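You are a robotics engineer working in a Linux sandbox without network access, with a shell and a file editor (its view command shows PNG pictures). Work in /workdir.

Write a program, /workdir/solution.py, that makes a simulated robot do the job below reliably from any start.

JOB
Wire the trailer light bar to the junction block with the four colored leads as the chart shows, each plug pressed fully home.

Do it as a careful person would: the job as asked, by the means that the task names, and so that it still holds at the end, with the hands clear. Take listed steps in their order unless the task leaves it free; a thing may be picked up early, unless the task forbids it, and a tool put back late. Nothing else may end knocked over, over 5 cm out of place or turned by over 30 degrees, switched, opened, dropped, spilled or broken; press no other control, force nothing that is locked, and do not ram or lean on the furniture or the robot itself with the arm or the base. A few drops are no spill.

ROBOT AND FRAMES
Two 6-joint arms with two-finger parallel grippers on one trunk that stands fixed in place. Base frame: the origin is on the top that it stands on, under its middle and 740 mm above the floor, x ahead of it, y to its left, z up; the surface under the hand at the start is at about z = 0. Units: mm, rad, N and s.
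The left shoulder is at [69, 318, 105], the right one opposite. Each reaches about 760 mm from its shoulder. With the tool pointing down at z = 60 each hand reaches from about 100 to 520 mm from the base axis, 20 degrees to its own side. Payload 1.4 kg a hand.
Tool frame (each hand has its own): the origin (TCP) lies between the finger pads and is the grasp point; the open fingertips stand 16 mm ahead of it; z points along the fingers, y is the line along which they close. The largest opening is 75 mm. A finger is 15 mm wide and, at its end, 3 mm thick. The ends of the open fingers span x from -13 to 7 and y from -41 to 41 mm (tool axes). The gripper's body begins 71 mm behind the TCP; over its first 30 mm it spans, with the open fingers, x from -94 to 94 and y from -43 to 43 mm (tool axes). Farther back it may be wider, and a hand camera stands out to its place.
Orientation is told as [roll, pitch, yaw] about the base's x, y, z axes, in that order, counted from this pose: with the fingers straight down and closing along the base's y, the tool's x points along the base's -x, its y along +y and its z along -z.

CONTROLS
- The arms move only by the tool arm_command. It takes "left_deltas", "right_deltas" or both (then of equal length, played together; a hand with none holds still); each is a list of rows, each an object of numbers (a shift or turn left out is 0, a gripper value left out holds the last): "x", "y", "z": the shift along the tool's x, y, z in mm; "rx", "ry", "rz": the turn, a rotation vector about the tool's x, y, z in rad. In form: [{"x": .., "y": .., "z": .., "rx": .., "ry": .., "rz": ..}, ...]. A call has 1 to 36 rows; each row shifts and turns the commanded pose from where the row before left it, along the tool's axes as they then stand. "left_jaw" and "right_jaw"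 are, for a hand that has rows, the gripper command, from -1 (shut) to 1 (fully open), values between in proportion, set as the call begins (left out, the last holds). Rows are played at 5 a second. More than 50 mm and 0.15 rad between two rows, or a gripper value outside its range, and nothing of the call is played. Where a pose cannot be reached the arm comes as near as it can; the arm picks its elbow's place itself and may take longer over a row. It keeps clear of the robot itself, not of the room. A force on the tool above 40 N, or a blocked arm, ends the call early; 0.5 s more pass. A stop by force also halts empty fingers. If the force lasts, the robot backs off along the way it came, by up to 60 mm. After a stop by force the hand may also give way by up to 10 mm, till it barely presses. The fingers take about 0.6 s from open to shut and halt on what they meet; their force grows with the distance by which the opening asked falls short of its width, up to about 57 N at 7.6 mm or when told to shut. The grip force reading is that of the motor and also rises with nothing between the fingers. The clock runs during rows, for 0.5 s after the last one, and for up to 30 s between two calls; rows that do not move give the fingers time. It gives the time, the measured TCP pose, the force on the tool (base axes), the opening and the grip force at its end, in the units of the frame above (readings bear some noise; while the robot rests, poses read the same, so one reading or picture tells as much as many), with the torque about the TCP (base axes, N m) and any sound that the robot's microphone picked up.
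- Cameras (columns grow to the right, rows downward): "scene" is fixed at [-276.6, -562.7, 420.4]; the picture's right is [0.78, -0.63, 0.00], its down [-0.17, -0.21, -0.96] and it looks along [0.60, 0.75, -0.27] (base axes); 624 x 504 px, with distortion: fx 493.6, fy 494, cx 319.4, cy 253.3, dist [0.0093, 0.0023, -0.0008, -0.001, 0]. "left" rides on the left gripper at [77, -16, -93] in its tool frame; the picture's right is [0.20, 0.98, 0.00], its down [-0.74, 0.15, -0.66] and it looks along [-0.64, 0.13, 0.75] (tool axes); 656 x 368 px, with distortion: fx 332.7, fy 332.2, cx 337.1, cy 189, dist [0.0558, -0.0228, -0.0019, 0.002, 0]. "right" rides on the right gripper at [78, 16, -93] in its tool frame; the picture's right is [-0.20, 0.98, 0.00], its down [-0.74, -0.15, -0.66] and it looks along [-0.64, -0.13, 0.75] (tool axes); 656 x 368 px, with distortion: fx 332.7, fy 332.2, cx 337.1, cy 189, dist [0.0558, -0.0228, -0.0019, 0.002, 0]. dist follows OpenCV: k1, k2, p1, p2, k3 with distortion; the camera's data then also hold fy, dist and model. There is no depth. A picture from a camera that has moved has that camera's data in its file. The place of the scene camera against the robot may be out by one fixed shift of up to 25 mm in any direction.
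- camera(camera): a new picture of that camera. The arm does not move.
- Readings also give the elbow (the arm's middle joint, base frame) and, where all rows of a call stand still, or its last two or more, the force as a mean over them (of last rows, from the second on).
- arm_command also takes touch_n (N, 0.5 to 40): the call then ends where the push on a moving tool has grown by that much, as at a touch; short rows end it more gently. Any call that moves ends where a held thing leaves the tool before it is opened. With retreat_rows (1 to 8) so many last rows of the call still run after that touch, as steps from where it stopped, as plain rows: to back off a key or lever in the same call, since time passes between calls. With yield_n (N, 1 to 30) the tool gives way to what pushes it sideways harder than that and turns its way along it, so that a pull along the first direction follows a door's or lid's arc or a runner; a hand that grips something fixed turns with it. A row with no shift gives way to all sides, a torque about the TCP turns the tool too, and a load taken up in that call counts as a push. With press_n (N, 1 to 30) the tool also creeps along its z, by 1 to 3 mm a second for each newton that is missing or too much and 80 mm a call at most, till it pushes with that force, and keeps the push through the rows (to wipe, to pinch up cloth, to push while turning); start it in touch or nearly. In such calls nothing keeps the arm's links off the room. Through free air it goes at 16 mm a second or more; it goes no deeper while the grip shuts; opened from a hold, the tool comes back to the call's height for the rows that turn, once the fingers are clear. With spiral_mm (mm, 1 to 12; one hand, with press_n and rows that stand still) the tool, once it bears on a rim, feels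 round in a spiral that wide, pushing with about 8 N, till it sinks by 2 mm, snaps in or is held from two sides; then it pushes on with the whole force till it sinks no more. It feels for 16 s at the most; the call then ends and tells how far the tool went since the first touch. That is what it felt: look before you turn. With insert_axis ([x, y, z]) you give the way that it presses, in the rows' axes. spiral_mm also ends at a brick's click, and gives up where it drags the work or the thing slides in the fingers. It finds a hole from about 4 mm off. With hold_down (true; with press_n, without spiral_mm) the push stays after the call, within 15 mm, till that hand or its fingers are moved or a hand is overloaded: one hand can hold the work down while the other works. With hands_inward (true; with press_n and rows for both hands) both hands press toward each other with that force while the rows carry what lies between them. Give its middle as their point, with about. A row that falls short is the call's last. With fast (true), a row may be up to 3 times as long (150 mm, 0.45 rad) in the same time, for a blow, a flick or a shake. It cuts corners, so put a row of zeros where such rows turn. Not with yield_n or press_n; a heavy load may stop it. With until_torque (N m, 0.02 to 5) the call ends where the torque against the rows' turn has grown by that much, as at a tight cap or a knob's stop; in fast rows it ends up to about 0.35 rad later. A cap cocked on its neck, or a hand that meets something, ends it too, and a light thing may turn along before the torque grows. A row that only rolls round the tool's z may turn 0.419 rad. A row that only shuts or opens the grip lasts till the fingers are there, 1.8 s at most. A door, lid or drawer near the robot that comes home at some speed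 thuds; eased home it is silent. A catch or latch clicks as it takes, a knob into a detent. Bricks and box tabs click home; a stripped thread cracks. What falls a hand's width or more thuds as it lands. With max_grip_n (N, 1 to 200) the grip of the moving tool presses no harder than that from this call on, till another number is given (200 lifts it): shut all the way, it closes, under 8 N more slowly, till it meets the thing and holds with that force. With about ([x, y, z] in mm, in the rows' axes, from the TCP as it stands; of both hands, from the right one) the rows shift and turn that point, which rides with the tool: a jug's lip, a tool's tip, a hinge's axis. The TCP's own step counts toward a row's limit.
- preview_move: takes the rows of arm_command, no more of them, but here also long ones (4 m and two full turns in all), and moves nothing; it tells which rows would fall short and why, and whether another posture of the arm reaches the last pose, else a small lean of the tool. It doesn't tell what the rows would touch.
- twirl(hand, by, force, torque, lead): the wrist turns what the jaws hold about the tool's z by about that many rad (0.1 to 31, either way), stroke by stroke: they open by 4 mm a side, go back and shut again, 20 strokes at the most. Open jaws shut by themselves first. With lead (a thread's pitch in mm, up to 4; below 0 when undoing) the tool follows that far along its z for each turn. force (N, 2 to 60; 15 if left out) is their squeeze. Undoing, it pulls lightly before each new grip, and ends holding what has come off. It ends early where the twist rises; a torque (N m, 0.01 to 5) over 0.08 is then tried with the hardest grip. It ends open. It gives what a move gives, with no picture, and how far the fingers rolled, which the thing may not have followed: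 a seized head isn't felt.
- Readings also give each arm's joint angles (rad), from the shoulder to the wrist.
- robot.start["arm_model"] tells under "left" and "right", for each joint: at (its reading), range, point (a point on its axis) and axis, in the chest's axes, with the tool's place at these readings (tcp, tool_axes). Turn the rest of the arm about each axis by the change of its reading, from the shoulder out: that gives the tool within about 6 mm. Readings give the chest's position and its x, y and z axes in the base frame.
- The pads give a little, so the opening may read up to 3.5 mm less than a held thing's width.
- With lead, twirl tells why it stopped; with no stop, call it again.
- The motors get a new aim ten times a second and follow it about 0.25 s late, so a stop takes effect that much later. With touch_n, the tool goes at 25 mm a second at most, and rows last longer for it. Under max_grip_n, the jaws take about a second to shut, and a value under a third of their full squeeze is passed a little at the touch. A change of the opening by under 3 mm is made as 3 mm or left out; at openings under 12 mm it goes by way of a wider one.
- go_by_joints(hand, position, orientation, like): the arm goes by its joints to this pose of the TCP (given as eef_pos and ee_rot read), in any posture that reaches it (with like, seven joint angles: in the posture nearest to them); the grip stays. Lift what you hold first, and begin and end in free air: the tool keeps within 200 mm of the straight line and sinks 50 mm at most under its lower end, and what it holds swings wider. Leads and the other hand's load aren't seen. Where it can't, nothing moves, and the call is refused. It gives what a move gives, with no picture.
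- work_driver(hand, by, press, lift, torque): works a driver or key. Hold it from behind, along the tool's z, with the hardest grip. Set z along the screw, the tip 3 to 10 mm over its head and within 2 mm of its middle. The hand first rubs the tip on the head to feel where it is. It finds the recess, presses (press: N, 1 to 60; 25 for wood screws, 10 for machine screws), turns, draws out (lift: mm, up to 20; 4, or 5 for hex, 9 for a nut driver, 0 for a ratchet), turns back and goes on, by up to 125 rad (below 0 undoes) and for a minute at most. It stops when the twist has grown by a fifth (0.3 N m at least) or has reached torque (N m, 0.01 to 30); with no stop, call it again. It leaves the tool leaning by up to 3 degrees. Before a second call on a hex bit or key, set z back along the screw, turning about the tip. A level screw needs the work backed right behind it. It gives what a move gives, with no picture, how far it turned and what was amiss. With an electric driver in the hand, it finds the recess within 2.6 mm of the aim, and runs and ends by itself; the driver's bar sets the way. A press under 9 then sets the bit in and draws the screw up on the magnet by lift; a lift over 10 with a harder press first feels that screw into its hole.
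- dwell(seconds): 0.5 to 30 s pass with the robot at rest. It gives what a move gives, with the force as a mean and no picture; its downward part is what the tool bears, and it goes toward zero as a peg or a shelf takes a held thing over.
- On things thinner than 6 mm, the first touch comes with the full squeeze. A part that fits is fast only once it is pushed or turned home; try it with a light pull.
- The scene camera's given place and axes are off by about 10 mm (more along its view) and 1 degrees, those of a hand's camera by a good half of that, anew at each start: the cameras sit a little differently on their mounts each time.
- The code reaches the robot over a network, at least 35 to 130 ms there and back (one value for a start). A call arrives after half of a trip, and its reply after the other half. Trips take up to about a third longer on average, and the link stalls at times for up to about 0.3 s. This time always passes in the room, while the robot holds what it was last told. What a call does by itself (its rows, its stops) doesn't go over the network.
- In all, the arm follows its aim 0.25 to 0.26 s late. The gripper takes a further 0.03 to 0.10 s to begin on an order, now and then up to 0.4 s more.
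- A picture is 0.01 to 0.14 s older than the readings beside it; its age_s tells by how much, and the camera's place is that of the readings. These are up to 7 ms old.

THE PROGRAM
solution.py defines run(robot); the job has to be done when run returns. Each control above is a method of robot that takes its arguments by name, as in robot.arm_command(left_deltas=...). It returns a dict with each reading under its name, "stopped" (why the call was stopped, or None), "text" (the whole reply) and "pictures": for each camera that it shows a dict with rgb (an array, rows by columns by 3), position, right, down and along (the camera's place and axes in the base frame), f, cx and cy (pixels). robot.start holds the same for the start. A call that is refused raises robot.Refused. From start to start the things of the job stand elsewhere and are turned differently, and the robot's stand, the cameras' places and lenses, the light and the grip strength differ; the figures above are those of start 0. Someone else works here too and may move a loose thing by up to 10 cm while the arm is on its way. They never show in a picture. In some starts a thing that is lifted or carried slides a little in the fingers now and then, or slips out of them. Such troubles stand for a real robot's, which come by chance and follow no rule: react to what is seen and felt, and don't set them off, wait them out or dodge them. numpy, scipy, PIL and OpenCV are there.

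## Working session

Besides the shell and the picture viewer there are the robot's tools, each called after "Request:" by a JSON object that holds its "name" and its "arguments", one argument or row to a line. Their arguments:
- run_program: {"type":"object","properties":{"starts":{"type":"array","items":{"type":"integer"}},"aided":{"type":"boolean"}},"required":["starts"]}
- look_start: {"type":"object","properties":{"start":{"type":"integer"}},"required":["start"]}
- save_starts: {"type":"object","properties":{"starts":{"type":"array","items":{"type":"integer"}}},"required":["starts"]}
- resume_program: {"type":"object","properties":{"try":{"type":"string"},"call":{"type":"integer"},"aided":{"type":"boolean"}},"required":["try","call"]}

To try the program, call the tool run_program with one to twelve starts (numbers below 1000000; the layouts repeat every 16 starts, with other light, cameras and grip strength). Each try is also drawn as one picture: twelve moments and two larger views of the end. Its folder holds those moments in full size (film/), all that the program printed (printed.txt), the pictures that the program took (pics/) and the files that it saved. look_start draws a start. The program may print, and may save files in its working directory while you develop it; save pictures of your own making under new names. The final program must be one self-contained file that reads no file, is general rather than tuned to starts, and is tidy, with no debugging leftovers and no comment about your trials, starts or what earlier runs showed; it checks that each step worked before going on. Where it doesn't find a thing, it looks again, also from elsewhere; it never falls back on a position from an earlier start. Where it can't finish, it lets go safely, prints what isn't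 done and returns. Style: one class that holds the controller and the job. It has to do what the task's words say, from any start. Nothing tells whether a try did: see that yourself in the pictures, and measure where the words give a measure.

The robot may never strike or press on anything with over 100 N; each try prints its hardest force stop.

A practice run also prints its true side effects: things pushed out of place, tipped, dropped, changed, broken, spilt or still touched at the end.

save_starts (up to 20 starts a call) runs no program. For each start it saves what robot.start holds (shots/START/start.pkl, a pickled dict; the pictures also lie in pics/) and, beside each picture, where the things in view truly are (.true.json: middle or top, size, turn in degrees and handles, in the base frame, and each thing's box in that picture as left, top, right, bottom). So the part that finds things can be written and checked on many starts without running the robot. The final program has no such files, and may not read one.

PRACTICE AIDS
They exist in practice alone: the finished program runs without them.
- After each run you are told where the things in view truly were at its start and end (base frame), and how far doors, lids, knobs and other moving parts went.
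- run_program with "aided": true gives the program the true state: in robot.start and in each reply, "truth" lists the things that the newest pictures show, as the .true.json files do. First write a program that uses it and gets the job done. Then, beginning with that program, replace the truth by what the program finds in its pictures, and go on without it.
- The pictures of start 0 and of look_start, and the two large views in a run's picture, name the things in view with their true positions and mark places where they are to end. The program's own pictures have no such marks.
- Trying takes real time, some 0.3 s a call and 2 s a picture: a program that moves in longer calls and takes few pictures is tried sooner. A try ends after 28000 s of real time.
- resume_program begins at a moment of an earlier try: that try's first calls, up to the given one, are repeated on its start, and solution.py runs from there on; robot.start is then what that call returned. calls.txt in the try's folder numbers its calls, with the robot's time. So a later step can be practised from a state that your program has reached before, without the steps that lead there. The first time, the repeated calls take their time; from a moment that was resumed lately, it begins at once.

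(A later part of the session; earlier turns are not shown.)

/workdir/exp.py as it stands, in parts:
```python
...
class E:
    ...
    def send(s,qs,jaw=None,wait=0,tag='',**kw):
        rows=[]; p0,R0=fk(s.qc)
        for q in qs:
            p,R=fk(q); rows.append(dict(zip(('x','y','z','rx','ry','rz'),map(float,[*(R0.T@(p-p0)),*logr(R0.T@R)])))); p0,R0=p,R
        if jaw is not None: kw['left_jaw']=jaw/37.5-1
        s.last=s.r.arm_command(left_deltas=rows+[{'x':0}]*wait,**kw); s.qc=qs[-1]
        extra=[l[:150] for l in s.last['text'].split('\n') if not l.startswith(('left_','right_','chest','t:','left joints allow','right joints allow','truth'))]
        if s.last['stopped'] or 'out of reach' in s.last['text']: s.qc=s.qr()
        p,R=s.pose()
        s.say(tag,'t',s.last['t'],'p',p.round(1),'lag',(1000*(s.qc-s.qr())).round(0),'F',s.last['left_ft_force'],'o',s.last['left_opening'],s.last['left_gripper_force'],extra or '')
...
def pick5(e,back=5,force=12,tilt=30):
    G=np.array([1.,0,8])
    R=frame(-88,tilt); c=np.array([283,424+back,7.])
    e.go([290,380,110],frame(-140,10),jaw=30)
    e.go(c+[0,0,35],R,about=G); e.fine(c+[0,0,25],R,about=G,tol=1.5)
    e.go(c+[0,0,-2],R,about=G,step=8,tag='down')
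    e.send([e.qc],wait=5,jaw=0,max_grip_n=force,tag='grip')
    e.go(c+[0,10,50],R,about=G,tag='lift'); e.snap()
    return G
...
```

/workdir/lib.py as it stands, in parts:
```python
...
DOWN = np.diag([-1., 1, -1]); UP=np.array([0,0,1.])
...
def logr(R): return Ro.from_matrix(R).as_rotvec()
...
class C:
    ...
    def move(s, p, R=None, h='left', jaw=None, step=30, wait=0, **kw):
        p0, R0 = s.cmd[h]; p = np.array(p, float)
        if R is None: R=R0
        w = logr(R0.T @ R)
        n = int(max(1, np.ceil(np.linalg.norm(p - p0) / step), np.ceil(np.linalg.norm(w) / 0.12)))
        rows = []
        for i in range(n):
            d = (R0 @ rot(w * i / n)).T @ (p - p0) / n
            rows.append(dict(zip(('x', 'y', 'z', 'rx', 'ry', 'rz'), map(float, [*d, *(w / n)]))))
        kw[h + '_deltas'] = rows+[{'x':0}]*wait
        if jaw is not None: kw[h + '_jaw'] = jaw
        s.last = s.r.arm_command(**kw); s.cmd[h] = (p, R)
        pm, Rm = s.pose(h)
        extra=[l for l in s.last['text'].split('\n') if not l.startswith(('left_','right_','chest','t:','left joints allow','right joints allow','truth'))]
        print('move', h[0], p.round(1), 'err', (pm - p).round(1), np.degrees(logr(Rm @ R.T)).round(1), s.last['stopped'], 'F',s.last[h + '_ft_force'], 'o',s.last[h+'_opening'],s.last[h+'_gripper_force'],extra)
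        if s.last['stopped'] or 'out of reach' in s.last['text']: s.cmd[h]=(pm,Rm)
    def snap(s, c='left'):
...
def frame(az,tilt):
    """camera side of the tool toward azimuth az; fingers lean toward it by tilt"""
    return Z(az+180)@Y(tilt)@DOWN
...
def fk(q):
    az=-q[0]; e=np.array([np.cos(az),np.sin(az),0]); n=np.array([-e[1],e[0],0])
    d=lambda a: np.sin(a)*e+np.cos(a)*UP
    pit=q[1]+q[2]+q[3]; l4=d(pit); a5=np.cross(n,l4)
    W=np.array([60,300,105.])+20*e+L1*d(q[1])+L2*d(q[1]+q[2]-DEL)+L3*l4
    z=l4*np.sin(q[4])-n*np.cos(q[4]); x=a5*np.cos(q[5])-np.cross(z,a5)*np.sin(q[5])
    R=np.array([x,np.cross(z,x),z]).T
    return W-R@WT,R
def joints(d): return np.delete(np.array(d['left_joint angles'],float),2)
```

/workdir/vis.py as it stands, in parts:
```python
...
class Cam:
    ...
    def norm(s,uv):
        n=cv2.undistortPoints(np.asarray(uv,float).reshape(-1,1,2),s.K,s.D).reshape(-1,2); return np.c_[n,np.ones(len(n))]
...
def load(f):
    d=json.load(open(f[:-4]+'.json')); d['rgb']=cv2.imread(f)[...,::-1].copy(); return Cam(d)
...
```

View /workdir/tmp/m.png

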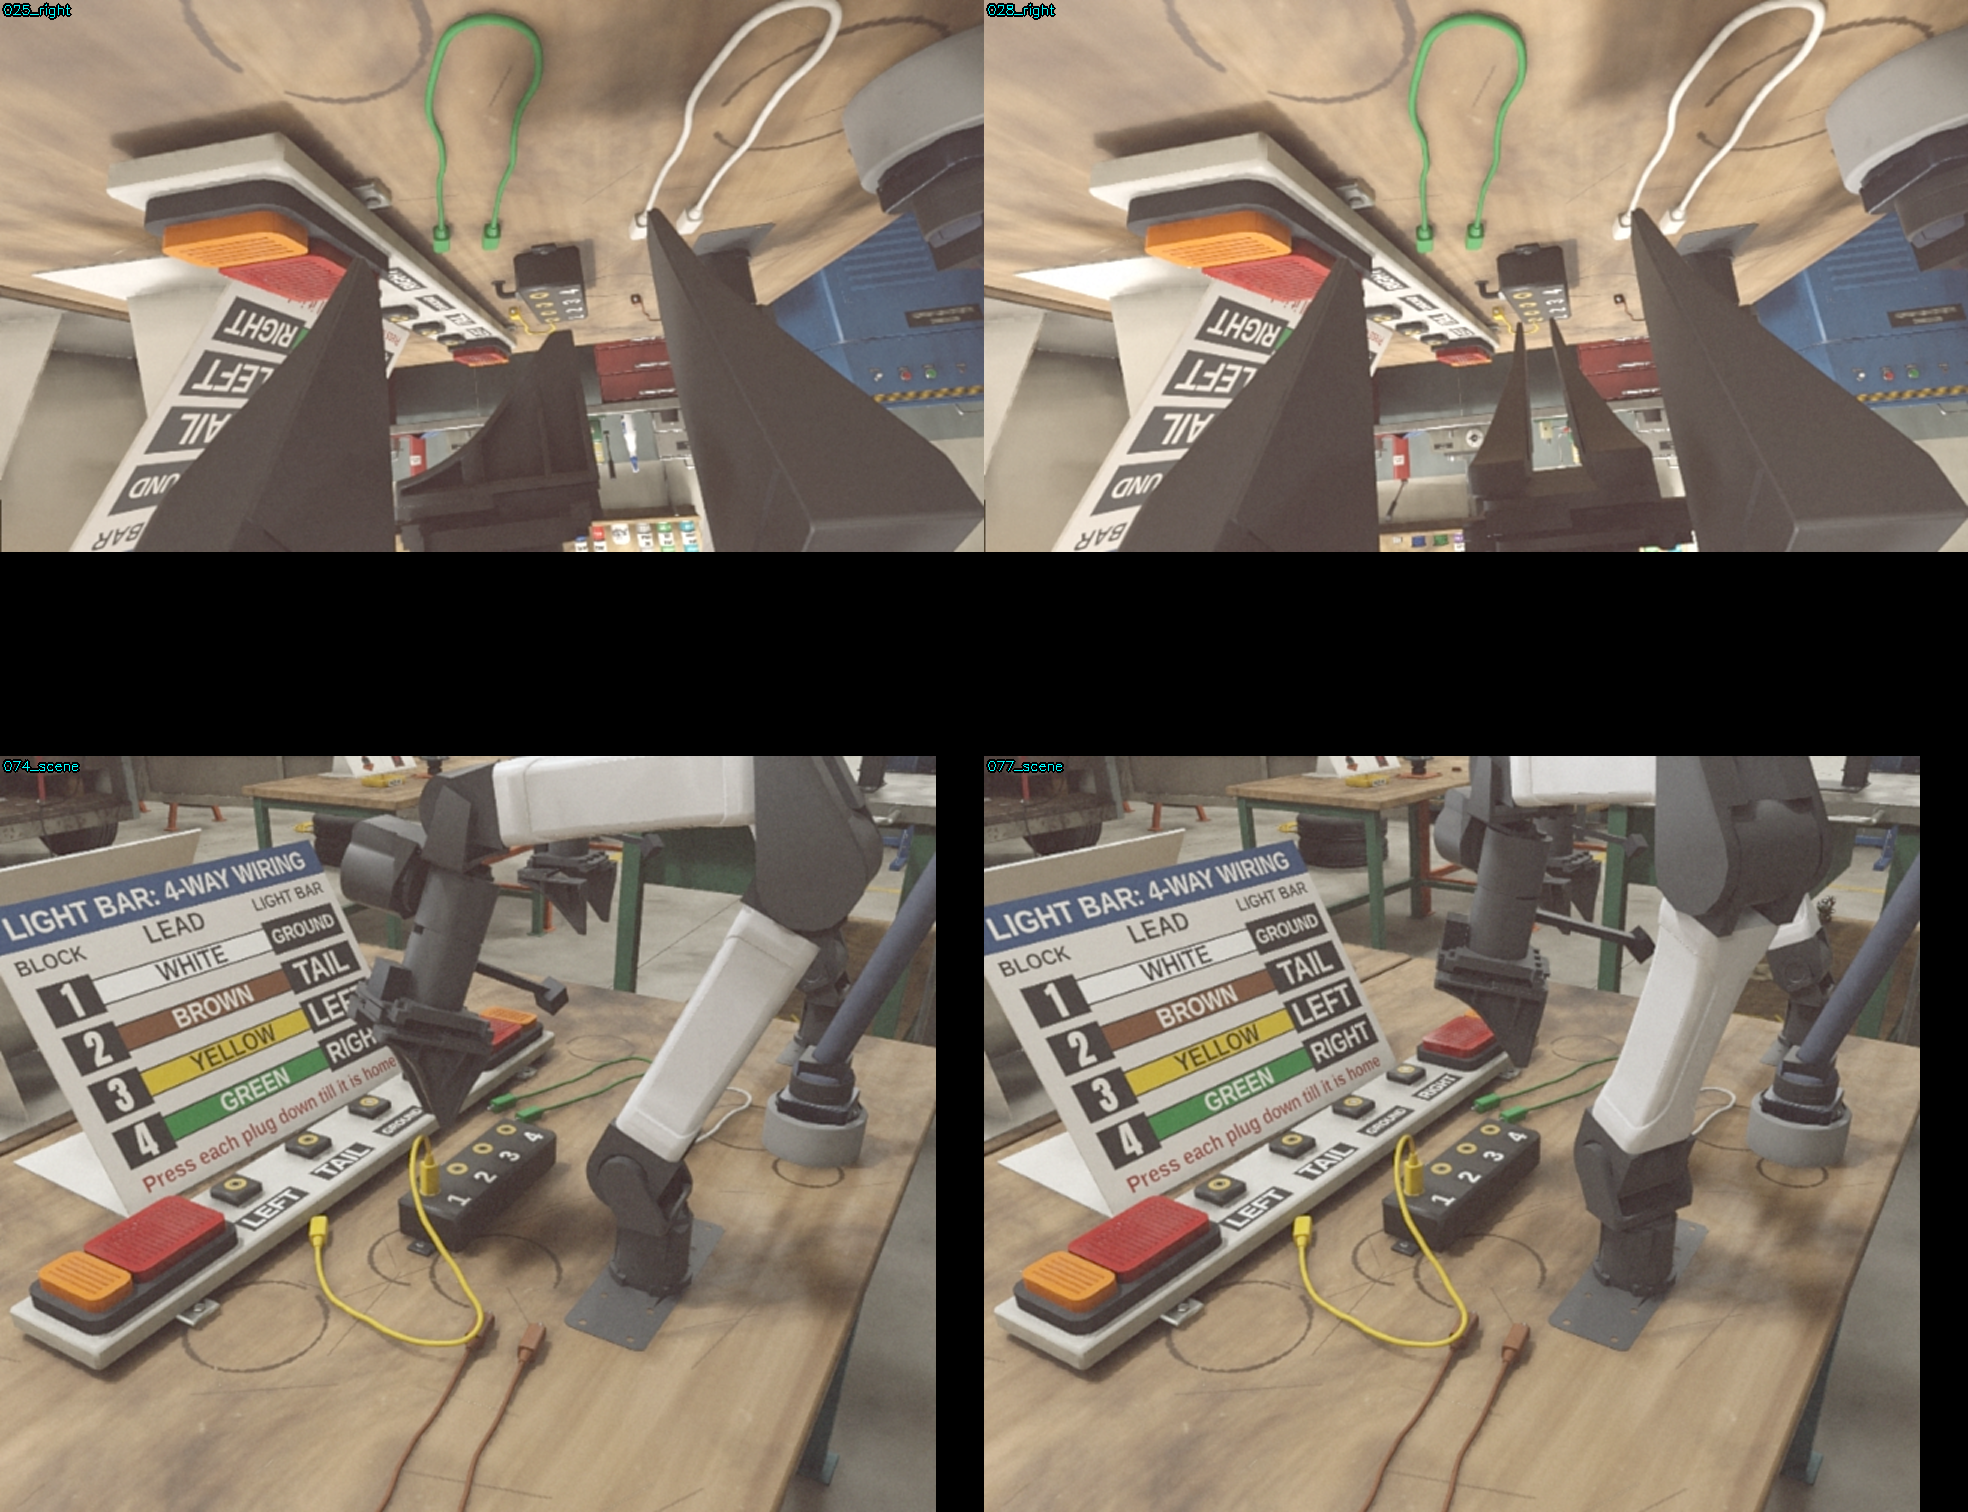

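```bash
cd /workdir && cat > chk.py <<'E'
from vis import *
for s in range(16):
    d=pickle.load(open(f'shots/{s}/start.pkl','rb')); q=joints(d); p,R=fk(q); Rr=Ro.from_euler('xyz',d['left_ee_rot']).as_matrix()@DOWN
    c=d['pictures']['left']; C=Cam(c)
    print(s,(p-d['left_eef_pos']).round(1),logr(R.T@Rr).round(3),d['chest position'],d['arm_model']['left']['joints'][0] if 'joints' in d['arm_model']['left'] else '',(Rr.T@(C.p-d['left_eef_pos'])).round(1),logr(CAMR.T@Rr.T@C.R).round(3),round(c['f'],1),round(c['cx']),round(c['cy']))
print({k:v for k,v in c.items() if k!='rgb'}); print(d['arm_model']['left']); print(d.keys())
L=pickle.load(open('runs/010_start5/log.pkl','rb')); print({k:v for k,v in L[0]['pictures']['left'].items() if k!='rgb'}); print(L[0]['text']); print(L[0]['state']['text'])
E
python chk.py
```

```text
0 [ 0.4 -0.  -0.5] [-0.    -0.    -0.001] [0.0, -0.1, 105.2]  [ 77.  -17.  -93.9] [-0.     0.001  0.001] 332.7 337 189
1 [ 0.1 -0.1  0.4] [ 0.001  0.001 -0.   ] [-0.1, -0.1, 105.2]  [ 76.6 -15.6 -94.1] [-0.001  0.    -0.   ] 332.7 337 189
2 [ 0.1 -0.1  0.1] [-0. -0.  0.] [0.1, -0.2, 105.1]  [ 78.5 -16.  -94. ] [-0. -0. -0.] 332.7 337 189
3 [ 0.4 -0.1 -0.1] [ 0.     0.001 -0.   ] [-0.1, -0.0, 105.1]  [ 77.1 -15.5 -93.8] [0.001 0.    0.001] 332.7 337 189
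4 [ 0.5 -0.3  0.2] [0.    0.001 0.   ] [-0.0, -0.1, 105.1]  [ 76.9 -15.1 -94. ] [-0.001  0.     0.001] 332.7 337 189
5 [0.4 0.3 0.2] [0.    0.001 0.001] [-0.2, -0.0, 105.0]  [ 78.3 -16.1 -93.9] [-0.  0. -0.] 332.7 337 189
6 [-0.1  0.1  0.1] [-0.002 -0.001 -0.001] [0.1, 0.0, 105.1]  [ 77.3 -15.1 -94.1] [ 0.001 -0.002 -0.001] 332.7 337 189
7 [-0.   0.4  0.2] [ 0.002 -0.    -0.   ] [0.1, 0.1, 105.1]  [ 76.9 -15.  -94.1] [ 0.    -0.001  0.001] 332.7 337 189
8 [ 0.3 -0.1 -0.2] [-0.001 -0.    -0.002] [0.0, 0.1, 105.1]  [ 76.4 -15.5 -94.1] [ 0.002 -0.001  0.   ] 332.7 337 189
9 [-0.1 -0.2  0. ] [-0.001  0.001 -0.   ] [-0.1, 0.1, 105.0]  [ 78.4 -15.9 -93.8] [0.001 0.    0.001] 332.7 337 189
10 [ 0.2 -0.1 -0.5] [ 0.    -0.001  0.   ] [-0.1, -0.3, 105.0]  [ 76.6 -16.3 -94.1] [0.002 0.001 0.001] 332.7 337 189
11 [-0.1  0.4  0.3] [-0.001  0.     0.   ] [-0.1, -0.1, 105.1]  [ 77.3 -16.8 -94.4] [-0.001 -0.002 -0.001] 332.7 337 189
12 [ 0.4 -0.2 -0.5] [-0.001 -0.001  0.   ] [-0.2, -0.1, 104.9]  [ 78.  -16.8 -93.8] [ 0.001 -0.001  0.   ] 332.7 337 189
13 [ 0.3 -0.2 -0.1] [-0.003  0.    -0.001] [-0.0, -0.0, 104.8]  [ 78.4 -15.4 -93.9] [ 0.001 -0.003 -0.001] 332.7 337 189
14 [ 0.4  0.4 -0.3] [ 0.     0.001 -0.   ] [0.0, 0.1, 105.0]  [ 77.3 -16.9 -93.9] [-0.     0.001 -0.001] 332.7 337 189
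15 [ 0.3 -0.  -0.3] [-0.001 -0.     0.   ] [-0.0, -0.1, 105.0]  [ 77.3 -15.2 -93.9] [ 0.001  0.001 -0.001] 332.7 337 189
{'position': array([113. , 611.6, 212.6]), 'right': array([-0.209,  0.978,  0.011]), 'down': array([0.738, 0.15 , 0.657]), 'along': array([ 0.641,  0.146, -0.753]), 'f': 332.7, 'cx': 337.1, 'cy': 189.0, 'fy': 332.2, 'dist': array([ 0.056, -0.023, -0.002,  0.002,  0.   ]), 'model': 'radial', 'age_s': 0.082}
{'at': [-1.08088, 0.37804, 0.0, 1.39853, 1.3556, 1.57603, -1.07565], 'range': [[-2.58309, 3.01942], [-1.53589, 2.05949], [0.0, 0.0], [0.03491, 3.05433], [-1.53589, 1.53589], [0.03491, 3.10669], [-2.05949, 2.05949]], 'point': [[60.0, 300.0, -40.9], [69.4, 317.6, 0.0], [69.4, 317.6, 0.0], [115.3, 403.6, 245.4], [233.9, 626.0, 254.1], [252.8, 661.5, 180.5], [234.2, 627.1, 144.8]], 'axis': [[0.0, 0.0, -1.0], [-0.8824, 0.4705, 0.0], [0.0, 0.0, 0.0], [-0.8824, 0.4705, 0.0], [-0.8824, 0.4705, 0.0], [0.4705, 0.8824, 0.0095], [0.0001, -0.0108, 0.9999]], 'slides': [False, False, False, False, False, False, False], 'tcp': [190.2, 628.2, 13.8], 'tool_axes': [[-1.0, -0.0053, 0.0], [-0.0053, 0.9999, 0.0108], [-0.0001, 0.0108, -0.9999]]}
dict_keys(['stopped', 'text', 't', 'left_eef_pos', 'left_ee_rot', 'left_ft_force', 'left_moment', 'left_opening', 'left_gripper_force', 'left_joint angles', 'left_elbow', 'right_eef_pos', 'right_ee_rot', 'right_ft_force', 'right_moment', 'right_opening', 'right_gripper_force', 'right_joint angles', 'right_elbow', 'chest position', 'chest axes', 'pictures', 'arm_model'])
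{'position': array([222.9, 228.5, 126.7]), 'right': array([-0.964,  0.254, -0.076]), 'down': array([0.059, 0.485, 0.873]), 'along': array([ 0.259,  0.837, -0.483]), 'f': 332.7, 'cx': 337.1, 'cy': 189.0, 'fy': 332.2, 'dist': array([ 0.056, -0.023, -0.002,  0.002,  0.   ]), 'model': 'radial', 'age_s': 0.044}
taken
t: 51.2
left_eef_pos: [255.2, 330.3, 65.4]
left_ee_rot: [-0.005, -0.356, 1.122]
left_ft_force: [-1.2, -0.1, 0.4]
left_mean force: [-0.46, -0.39, 0.94]
left_moment: [0.01, -0.04, -0.01]
left_opening: 25.9
left_gripper_force: 0.1
left_joint angles: [-0.082, -0.368, 0.0, 2.346, 0.974, 1.873, 1.011]
left_elbow: [-14.9, 294.0, 351.2]
right_eef_pos: [397.4, -295.4, 124.2]
right_ee_rot: [0.009, 0.016, -0.002]
right_ft_force: [0.6, 0.3, -0.8]
right_mean force: [-0.06, -0.1, -0.12]
right_moment: [-0.05, 0.0, -0.01]
right_opening: 75.1
right_gripper_force: 0.0
right_joint angles: [0.009, 0.447, 0.0, 1.283, 1.429, 1.562, 0.01]
right_elbow: [194.1, -299.2, 343.1]
left joints allow a turn about the tool's z of: [3.491, -1.047]
chest position: [-0.2, -0.0, 105.0]
chest axes: [[1.0, 0.0, 0.0], [0.0, 1.0, 0.0], [0.0, 0.0, 1.0]]
```

```bash
cd /workdir && mkdir -p parts && cat > parts/a_head.py <<'E'
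"""Wires the trailer light bar to the junction block with the left arm.

Each plug is found with the hand camera, picked off the bench, stood upright in
the fingers against the end of the block, and pressed into its socket.
"""
import cv2
import numpy as np
from scipy.ndimage import map_coordinates
from scipy.spatial.transform import Rotation

UP = np.array([0.0, 0.0, 1.0])
DOWN = np.diag([-1.0, 1.0, -1.0])

# The left arm: shoulder, link lengths, wrist point in the tool frame, joint ranges and stiffness.
SHOULDER = np.array([60.0, 300.0, 105.0])
UPPER_ARM, FOREARM, WRIST_LINK, ELBOW_SET = 264.0, 252.3, 74.0, 0.2403
WRIST = np.array([-44.0, 0.0, -166.3])
LOWER = np.array([-2.583, -1.536, 0.035, -1.536, 0.035, -2.059])
UPPER = np.array([3.019, 2.059, 3.054, 1.536, 3.107, 2.059])
STIFFNESS = np.array([80.0, 80.0, 80.0, 10.0, 10.0, 10.0]) * 1000

# Spheres (x, y, z, radius) in the tool frame; those of a finger count y from its pad.
HAND = np.array([
    [83, -19, -104, 20], [44, -15, -117, 20], [-10, 25, -84, 22], [-10, -25, -84, 24],
    [-70, 25, -88, 25], [-70, -25, -88, 25], [-40, 0, -90, 30], [-44, 0, -135, 34]], float)
FINGER = np.array([
    [4, 1.5, 13, 2.5], [-5, 1.5, 13, 2.5], [3, 3, 2, 3.5], [-8, 3, 2, 3.5], [-19, 2, 2, 3],
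    [1, 5, -12, 5], [-14, 4, -12, 5], [-32, 3, -12, 4], [-2, 8, -30, 8], [-25, 6, -30, 8],
    [-48, 4, -30, 6], [-7, 14, -54, 14], [-40, 10, -54, 13], [-70, 6, -54, 9]], float)

# The fixture, in its own frame: origin between block sockets 2 and 3, x toward the bar.
SOCKET_Z, RING_RADIUS = 40.0, 9.5
SOCKETS = {"1": (0, 69), "2": (0, 23), "3": (0, -23), "4": (0, -69),
           "LEFT": (158, 150), "TAIL": (158, 50), "GROUND": (158, -50), "RIGHT": (158, -150)}
SOLIDS = np.array([
    [-50, 15, -96, 96, 40], [-32, -4, -116, 116, 8], [15, 52, -10, 10, 30],
    [90, 190, -400, 400, 28], [140, 176, -170, 170, 40], [95, 190, 180, 400, 52],
    [95, 190, -400, -180, 52], [225, 450, -300, 300, 100], [270, 450, -300, 300, 280]], float)
CHART = {"white": ("1", "GROUND"), "brown": ("2", "TAIL"),
         "yellow": ("3", "LEFT"), "green": ("4", "RIGHT")}


def turn(vector):
    return Rotation.from_rotvec(vector).as_matrix()


def turn_between(a, b):
    """The rotation vector, in the axes of a, that takes a to b."""
    return Rotation.from_matrix(np.swapaxes(a, -1, -2) @ b).as_rotvec()


def unit(v):
    return v / np.linalg.norm(v, axis=-1, keepdims=True)


def heading(angle):
    return np.stack([np.cos(angle), np.sin(angle), np.zeros_like(angle)], -1)


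def hand_frame(azimuth, tilt, lean=0.0):
    """Tool axes with the camera side toward azimuth and the fingers tilted toward it."""
    angles = np.stack(np.broadcast_arrays(azimuth + np.pi, lean, tilt), -1)
    return Rotation.from_euler("ZXY", angles).as_matrix() @ DOWN


def linkage(q):
    """Tool position and axes, then shoulder, elbow and wrist, for joint angles (..., 6)."""
    q = np.asarray(q, float)
    out = heading(-q[..., 0])
    side = np.cross(UP, out)

    def link(angle):
        return np.sin(angle)[..., None] * out + np.cos(angle)[..., None] * UP

    shoulder = SHOULDER + 20 * out
    elbow = shoulder + UPPER_ARM * link(q[..., 1])
    wrist = elbow + FOREARM * link(q[..., 1] + q[..., 2] - ELBOW_SET)
    last = link(q[..., 1:4].sum(-1))
    hinge = np.cross(side, last)
    z = last * np.sin(q[..., 4:5]) - side * np.cos(q[..., 4:5])
    x = hinge * np.cos(q[..., 5:6]) - np.cross(z, hinge) * np.sin(q[..., 5:6])
    axes = np.stack([x, np.cross(z, x), z], -1)
    return wrist + WRIST_LINK * last - axes @ WRIST, axes, shoulder, elbow, wrist


def forward(q):
    return linkage(q)[:2]


def inverse(position, axes):
    """Joint angles for tool poses; NaN where out of reach."""
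    w = position + axes @ WRIST - SHOULDER
    azimuth = np.arctan2(w[..., 1], w[..., 0])
    out = heading(azimuth)
    side = np.cross(UP, out)
    x, z = axes[..., 0], axes[..., 2]
    pitch = np.arctan2((z * out).sum(-1), z[..., 2]) % (2 * np.pi)
    last = np.sin(pitch)[..., None] * out + np.cos(pitch)[..., None] * UP
    hinge = np.cross(side, last)
    yaw = np.pi / 2 + np.arcsin(np.clip((z * side).sum(-1), -1, 1))
    roll = -np.arctan2((x * np.cross(z, hinge)).sum(-1), (x * hinge).sum(-1))
    w = w - WRIST_LINK * last - 20 * out
    reach, height = (w * out).sum(-1), w[..., 2]
    cosine = (reach ** 2 + height ** 2 - UPPER_ARM ** 2 - FOREARM ** 2) / (2 * UPPER_ARM * FOREARM)
    bend = np.arccos(np.where(abs(cosine) <= 1, cosine, np.nan))
    lift = np.arctan2(reach, height) - np.arctan2(FOREARM * np.sin(bend), UPPER_ARM + FOREARM * cosine)
    bend = bend + ELBOW_SET
    return np.stack([-azimuth, lift, bend, pitch - lift - bend, yaw, roll], -1)


def box_distance(points, low, high):
    d = np.maximum(low - points, points - high)
    return np.linalg.norm(np.maximum(d, 0), axis=-1) + np.minimum(d.max(-1), 0)


def segment_distance(points, a, b):
    d = b - a
    t = np.clip(((points - a) * d).sum(-1) / (d * d).sum(-1), 0, 1)
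    return np.linalg.norm(points - a - t[..., None] * d, axis=-1)


def sample(image, pixels):
    return map_coordinates(image, [pixels[..., 1], pixels[..., 0]], order=1, mode="nearest")


class Trouble(Exception):
    """A step did not work out."""


E
cat > parts/b_motion.py <<'E'
class Wiring:
    """The controller of the left arm and the job."""

    def __init__(self, robot):
        self.robot = robot
        self.state = robot.start
        self.command = self.reading()
        self.band = np.full(6, 0.009)
        self.lead = np.zeros(6)
        self.doubt = 0.5
        self.heard = ""
        self.offset = np.zeros(6)
        picture = robot.start["pictures"]["left"]
        position, axes = forward(self.command)
        view = np.array([picture["right"], picture["down"], picture["along"]]).T
        self.nominal_mount = (axes.T @ (picture["position"] - position),
                              Rotation.from_matrix(axes.T @ view).as_matrix())
        self.mount = self.nominal_mount
        self.lens = np.array([[picture["f"], 0, picture["cx"]], [0, picture["fy"], picture["cy"]], [0, 0, 1]])
        self.distortion = np.array(picture["dist"], float)
        self.size = picture["rgb"].shape[1::-1]
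        self.fixture = None
        self.seated = {}

    # ---------------------------------------------------------------- motion

    def reading(self):
        axes = Rotation.from_euler("xyz", self.state["left_ee_rot"]).as_matrix() @ DOWN
        joints = np.delete(np.array(self.state["left_joint angles"], float), 2)
        return (joints + inverse(np.array(self.state["left_eef_pos"], float), axes)) / 2

    def joints(self):
        return self.reading() + self.offset

    def pose(self):
        return forward(self.joints())

    def opening(self):
        return float(self.state["left_opening"])

    def play(self, commands, jaw=None, force=None, pause=0):
        """Sends joint commands as rows; tells whether all of them were played."""
        while True:
            position, axes = forward(np.vstack([self.command, commands]))
            shifts = np.einsum("nji,nj->ni", axes[:-1], np.diff(position, axis=0))
            turns = turn_between(axes[:-1], axes[1:])
            long = np.flatnonzero((np.linalg.norm(shifts, axis=1) > 48) | (np.linalg.norm(turns, axis=1) > 0.145))
            if not len(long):
                break
            before = np.vstack([self.command, commands])[long]
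            commands = np.insert(commands, long, (before + commands[long]) / 2, axis=0)
        commands = np.vstack([commands] + [commands[-1]] * pause)
        rows = np.vstack([np.hstack([shifts, turns]), np.zeros((pause, 6))])
        extra = {} if jaw is None else {"left_jaw": jaw / 37.5 - 1}
        if force is not None:
            extra["max_grip_n"] = force
        for first in range(0, len(rows), 36):
            deltas = [dict(zip(("x", "y", "z", "rx", "ry", "rz"), row.tolist())) for row in rows[first:first + 36]]
            self.state = self.robot.arm_command(left_deltas=deltas, **extra)
            self.command = commands[first:first + 36][-1]
            self.heard += "".join(line for line in self.state["text"].splitlines() if line.startswith("heard"))
            if self.state["stopped"] or "out of reach" in self.state["text"]:
                self.command, self.lead, self.doubt = self.reading(), np.zeros(6), 0.8
                return False
        return True

    def follow(self, path, free=True, **options):
        """Moves through joint poses, leading each joint by what its friction holds back."""
        path = np.atleast_2d(path) - self.offset
        last, side, commands = self.reading(), np.zeros(6), []
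        start = last
        for q in path:
            moves = abs(q - last) > 0.0012
            side = np.where(moves, np.sign(q - last), side)
            last = np.where(moves, q, last)
            commands.append(q + np.where(side != 0, side * self.band, self.lead))
        done = self.play(np.array(commands), **options)
        if done:
            lag = self.command - self.reading()
            if free:
                steady = (path[-1] - np.vstack([start, path])[max(0, len(path) - 3)]) * side > 0.012
                surprise = np.where(steady, lag - side * self.band, 0)
                self.command = self.command - self.doubt * surprise
                self.band = np.clip(self.band + 0.15 * (1 - self.doubt) * surprise * side, 0.003, 0.03)
                self.doubt = max(0.7 * self.doubt, 0.1)
            self.lead = np.clip(self.command - self.reading(), -self.band, self.band)
        return done

    def line(self, position, axes=None, point=np.zeros(3), step=20.0):
        """The joint path on which a point of the tool goes straight to position."""
        start, start_axes = self.pose()
        start = start + start_axes @ point
        swing = np.zeros(3) if axes is None else turn_between(start_axes, axes)
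        count = int(max(np.linalg.norm(position - start), 200 * np.linalg.norm(swing)) / step) + 1
        t = np.arange(1, count + 1)[:, None] / count
        frames = start_axes @ turn(t * swing)
        path = inverse(start + t * (position - start) - frames @ point, frames)
        if not (self.joint_margin(path) > 0).all():
            raise Trouble("a straight move is out of reach")
        return path

    def settle(self, position, axes, point=np.zeros(3), tolerance=0.7):
        """Brings a point of the tool to position in spite of the joints' friction."""
        goal = inverse(position - axes @ point, axes)
        pushed = np.zeros(6)
        for _ in range(4):
            here, here_axes = self.pose()
            if np.linalg.norm(here + here_axes @ point - position) < tolerance:
                break
            error = goal - self.joints()
            side = np.sign(error) * (abs(error) > 0.0012)
            command = np.where(side == pushed, self.command + error, goal - self.offset + 0.9 * side * self.band)
            pushed = side
            if not self.play(np.where(side == 0, goal - self.offset, command)[None]):
                break
        self.lead = np.clip(self.command - self.reading(), -self.band, self.band)

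    def grip(self, jaw, force=None, pause=3):
        return self.play(self.command[None], jaw=jaw, force=force, pause=pause)

    # -------------------------------------------------------------- planning

    def joint_margin(self, q):
        q = q - self.offset
        return np.nan_to_num(np.minimum(q - LOWER, UPPER - q).min(-1), nan=-1.0)

    def to_fixture(self, points):
        return (points - self.fixture[0]) @ self.fixture[1]

    def from_fixture(self, points):
        return np.asarray(points, float) @ self.fixture[1].T + self.fixture[0]

    def socket(self, name):
        return self.from_fixture([*SOCKETS[name], SOCKET_Z])

    @staticmethod
    def spheres(position, axes, opening):
        finger = FINGER + [0, opening / 2, 0, 0]
        balls = np.vstack([HAND, finger, finger * [1, -1, 1, 1]])
        return position[..., None, :] + balls[:, :3] @ np.swapaxes(axes, -1, -2), balls[:, 3]

    def body_clearance(self, q, opening):
        """How far the hand stays from the robot itself, as the robot reckons it."""
        position, axes, shoulder, elbow, wrist = linkage(q - self.offset)
        centres, radii = self.spheres(position, axes, opening)
        radii = np.maximum(radii, 8)
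        foot = SHOULDER * [1, 1, 0]
        gaps = [segment_distance(centres, shoulder[..., None, :], elbow[..., None, :]) - 30,
                segment_distance(centres, foot, shoulder[..., None, :] + 6 * UP) - 44,
                box_distance(centres, foot - [34, 103, 0], foot + [34, 103, 58]),
                np.linalg.norm(centres[..., :2], axis=-1) - 55]
        mast = np.linalg.norm(wrist[..., :2], axis=-1) - 70
        return np.minimum((np.min(gaps, 0) - radii).min(-1), mast)

    def room_clearance(self, q, opening, ignore=None):
        """How far the hand stays from the fixture, the chart, seated plugs and, fingertips apart, the bench."""
        centres, radii = self.spheres(*forward(q), opening)
        gap = np.where(radii > 3.5, centres[..., 2], 99)
        if self.fixture is not None:
            local = self.to_fixture(centres)
            boxes = list(SOLIDS)
            for name in self.seated:
                if name != ignore:
                    u, v = SOCKETS[name]
                    boxes.append((u - 8, u + 8, v - 8, v + 8, SOCKET_Z + 42))
            for u0, u1, v0, v1, top in boxes:
                gap = np.minimum(gap, box_distance(local, np.array([u0, v0, -50]), np.array([u1, v1, top])))
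        return (gap - radii).min(-1)

    def feasible(self, q, opening, room=5.0, body=5.0, margin=0.04):
        good = self.joint_margin(q) > margin
        good[good] = self.body_clearance(q[good], opening) > body
        good[good] = self.room_clearance(q[good], opening) > room
        return good

    @staticmethod
    def polar(q):
        """A pose as swing, reach, height, pitch, wrist yaw and roll."""
        position = forward(q)[0]
        return np.array([q[0], (position - SHOULDER) @ heading(-q[0]), position[2], q[1:4].sum(), q[4], q[5]])

    def unpolar(self, poses):
        """Joint angles for polar poses; the fingers lean outward where the wrist would pass its stop."""
        pitch = poses[:, 3].copy()
        out = heading(-poses[:, 0])
        for _ in range(12):
            q = np.column_stack([poses[:, 0], np.zeros((len(poses), 2)), pitch, poses[:, 4:]])
            position, axes = forward(q)
            position = position + (poses[:, 1] - ((position - SHOULDER) * out).sum(1))[:, None] * out
            position[:, 2] = poses[:, 2]
            q = inverse(position, axes)
            pitch -= np.nan_to_num(np.maximum(q[:, 3] - self.offset[3] - UPPER[3] + 0.035, 0)) * 0.7
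        return q

    def route(self, goal, height, opening, pace=1.0):
        """A clear joint path to goal: up to height, across, and down."""
        a, b = self.polar(self.joints()), self.polar(goal)
        best = (-np.inf, None)
        for reach in (0, 170, 210, 250, 290):
            lifted = [np.maximum(p, [-9, 0, height, -9, -9, -9]) for p in (a, b)]
            outward = [np.maximum(p, [-9, reach, 0, -9, -9, -9]) for p in lifted]
            stops = [a, lifted[0], outward[0], outward[1], lifted[1], b]
            poses = []
            for p, n in zip(stops, stops[1:]):
                length = np.linalg.norm((n - p) * [max(p[1], n[1], 250), 1, 1, 200, 250, 250])
                count = int(np.ceil(length / (30 * pace)))
                poses += [p + (n - p) * (i + 1) / count for i in range(count)]
            path = self.unpolar(np.array(poses or [b]))
            path[-1] = goal
            if (self.joint_margin(path) > 0.01).all():
                gap = min(self.body_clearance(path, opening).min(), self.room_clearance(path, opening).min() + 4)
                if gap > best[0] + 2:
                    best = (gap, path)
                if gap > 8:
                    break
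        if best[0] < -6:
            raise Trouble("no clear way for the arm")
        return best[1]

    def travel(self, goal, height=140.0, pace=1.0, jaw=None):
        opening = self.opening() if jaw is None else max(jaw, self.opening())
        if not self.follow(self.route(goal, height, opening, pace), jaw=jaw):
            raise Trouble("the arm was stopped on its way")

    def vantage(self, target, distance, azimuth=None, tilt=0.6, height=130.0, opening=75.0):
        """Joint angles from which the camera sees target, ahead of the fingers, from about that distance."""
        azimuths = np.radians(np.arange(0, 360, 10))
        grid = np.meshgrid(azimuths, np.radians(np.arange(-20, 41, 10)), np.radians(np.arange(-30, 31, 10)),
                           distance * np.array([1, 1.15, 1.3, 1.5]))
        azimuths, tilts, leans, distances = (g.ravel() for g in grid)
        axes = hand_frame(azimuths, tilts, leans)
        sight = self.mount[1] @ unit(np.array([0, -0.15, 1]))
        position = target - distances[:, None] * (axes @ sight) - axes @ self.mount[0]
        q = inverse(position, axes)
        cost = 1.5 * abs(tilts - tilt) + 1.5 * abs(leans) + 2 * np.log(distances / distance)
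        if azimuth is None:
            cost = cost + 0.3 * np.linalg.norm(q - self.joints(), axis=1)
        else:
            cost = cost + abs(np.angle(np.exp(1j * (azimuths - azimuth))))
        order = np.argsort(cost)
        order = order[position[order, 2] > height]
        order = order[self.joint_margin(q[order]) > 0.05][:600]
        order = order[self.feasible(q[order], opening, room=20, body=12)]
        if not len(order):
            raise Trouble("no place to look from")
        return q[order[0]]

E
cat > parts/c_vision.py <<'E'
    # ---------------------------------------------------------------- vision

    def look(self):
        picture = self.robot.camera(camera="left")["pictures"]["left"]
        return {"rgb": picture["rgb"].astype(np.float32), "q": self.reading(), "opening": self.opening()}

E
cat > parts/z_tail.py <<'E'

def run(robot):
    Wiring(robot).run()
E
cat > build.sh <<'E'
cd /workdir; cat parts/[a-z]_*.py > sol.py
E
cat > dev.py <<'E'
import sys,pickle,time,traceback; sys.path.insert(0,'/workdir')
from sol import *
np.set_printoptions(precision=3, suppress=True, linewidth=220)
class Dev(Wiring):
    def __init__(s,robot):
        s.f=open('log.txt','w'); s.views=[]; s.calls=0; s.truth=[]; s.t0=time.time()
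        super().__init__(robot)
    def say(s,*a): print(*a,file=s.f,flush=True)
    def play(s,commands,**k):
        r=super().play(commands,**k); L=s.state; s.calls+=1
        extra=[l[:160] for l in L['text'].split('\n') if not l.startswith(('left_','right_','chest','t:','left joints allow','right joints allow','truth'))]
        fr=sys._getframe(1); names=[]
        while fr and len(names)<2:
            if fr.f_code.co_name not in('play','follow'): names.append(fr.f_code.co_name)
            fr=fr.f_back
        s.say('   .',len(commands),'<'.join(names),'t',L['t'],'p',s.pose()[0].round(1),'lag',(1000*(s.command-s.reading())).round(0),'F',L['left_ft_force'],'o',L['left_opening'],L['left_gripper_force'],extra or '')
        return r
    def look(s):
        cam=s.robot.camera; got={}
        class R:
            def camera(_,**k): got.update(cam(**k)); return got
        r0=s.robot; s.robot=R()
        try: v=super().look()
        finally: s.robot=r0
        s.truth=got.get('truth',[]); v['id']=len(s.views)
        s.views.append(dict(rgb=cv2.imencode('.png',v['rgb'].astype(np.uint8)[...,::-1])[1],q=v['q'],opening=v['opening'],truth=s.truth,lag=s.command-s.reading(),offset=s.offset.copy(),mount=s.mount,fixture=s.fixture,lens=s.lens.copy(),t=s.state['t'],by=sys._getframe(1).f_code.co_name,seated=dict(s.seated)))
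        s.say('  LOOK',v['id'],s.views[-1]['by']); return v
    def save(s):
        st={k:v for k,v in s.robot.start.items() if k!='pictures'}; st['pictures']={'left':s.robot.start['pictures']['left']}
        pickle.dump(dict(start=st,views=s.views),open('views.pkl','wb')); s.say('real time',round(time.time()-s.t0),'calls',s.calls,'band',s.band*1000)
class Fake:
    def __init__(s,start): s.start=start
def offline(run,cls=Wiring):
    d=pickle.load(open(run+'/views.pkl','rb')); w=cls(Fake(d['start']))
    for v in d['views']: v['rgb']=cv2.imdecode(v['rgb'],1)[...,::-1].astype(np.float32)
    return w,d['views']
E
cat > solution.py <<'E'
import sys; sys.path.insert(0,'/workdir')
from dev import *
VIEWS=[((320,250,20),330,-120,30),((330,350,20),280,-90,35),((200,440,0),290,-60,35),((258,250,40),200,-120,-10),((415,250,40),230,180,-15),((258,250,40),200,120,-10),((330,150,20),280,90,35),((200,80,0),290,60,35),((320,250,20),330,120,30)]
def run(robot):
    w=Dev(robot)
    for k,(t,d,az,ti) in enumerate(VIEWS):
        q=w.vantage(np.array(t,float),d,np.radians(az),np.radians(ti),height=100); w.travel(q,110,jaw=75 if k%2==0 else 30); w.look()
    w.save()
E
sh build.sh; cat > t1.py <<'E'
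from dev import *
from solution import VIEWS
w=Wiring(Fake(pickle.load(open('shots/0/start.pkl','rb'))))
q0=w.joints()
for t,d,az,ti in VIEWS:
    t0=time.time(); w.joints=lambda:q0
    q=w.vantage(np.array(t,float),d,np.radians(az),np.radians(ti),height=100); P=w.route(q,110,75); p,R=forward(q); q0=q
    print(q,p.round(),(p+R@w.mount[0]).round(),(R@w.mount[1])[:,2],len(P),w.body_clearance(P,75).min().round(),round(time.time()-t0,2))
import lib
print(hand_frame(1.,.3)-lib.frame(np.degrees(1),np.degrees(.3)))
E
python t1.py
```

```text
[-0.053 -0.378  1.86   1.46   1.235  0.998] [246. 220. 213.] [198. 178. 318.] [ 0.394  0.353 -0.849] 23 94.0 0.02
[-0.683  0.045  1.755  1.473  1.036  0.979] [315. 358. 178.] [314. 337. 299.] [ 0.004  0.183 -0.983] 7 122.0 0.03
[-0.89  -0.198  1.9    1.473  1.399  1.376] [243. 413. 161.] [294. 378. 267.] [-0.426  0.298 -0.854] 5 109.0 0.02
[ 0.378 -0.27   2.103  1.283  1.743  1.423] [242. 212. 108.] [211. 124. 188.] [ 0.265  0.729 -0.631] 13 83.0 0.02
[0.187 0.112 1.669 1.189 1.603 0.184] [354. 242. 131.] [262. 224. 210.] [ 0.764  0.135 -0.631] 13 83.0 0.02
[ 0.165 -0.379  2.177  1.231  1.436 -0.875] [233. 283. 108.] [172. 354. 188.] [ 0.499 -0.594 -0.631] 11 67.0 0.02
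[ 0.72  -0.009  1.717  1.419  1.817 -0.837] [290. 194. 167.] [255. 254. 269.] [ 0.281 -0.502 -0.818] 8 68.0 0.02
[ 1.416 -0.095  1.879  1.467  1.944 -0.802] [179. 123. 162.] [177. 178. 272.] [ 0.003 -0.455 -0.891] 7 36.0 0.02
[-0.063 -0.544  1.997  1.456  1.491 -1.116] [215. 336. 179.] [142. 401. 254.] [ 0.592 -0.54  -0.598] 14 57.0 0.02
[[ 0.  0.  0.]
 [ 0. -0.  0.]
 [ 0. -0. -0.]]
```

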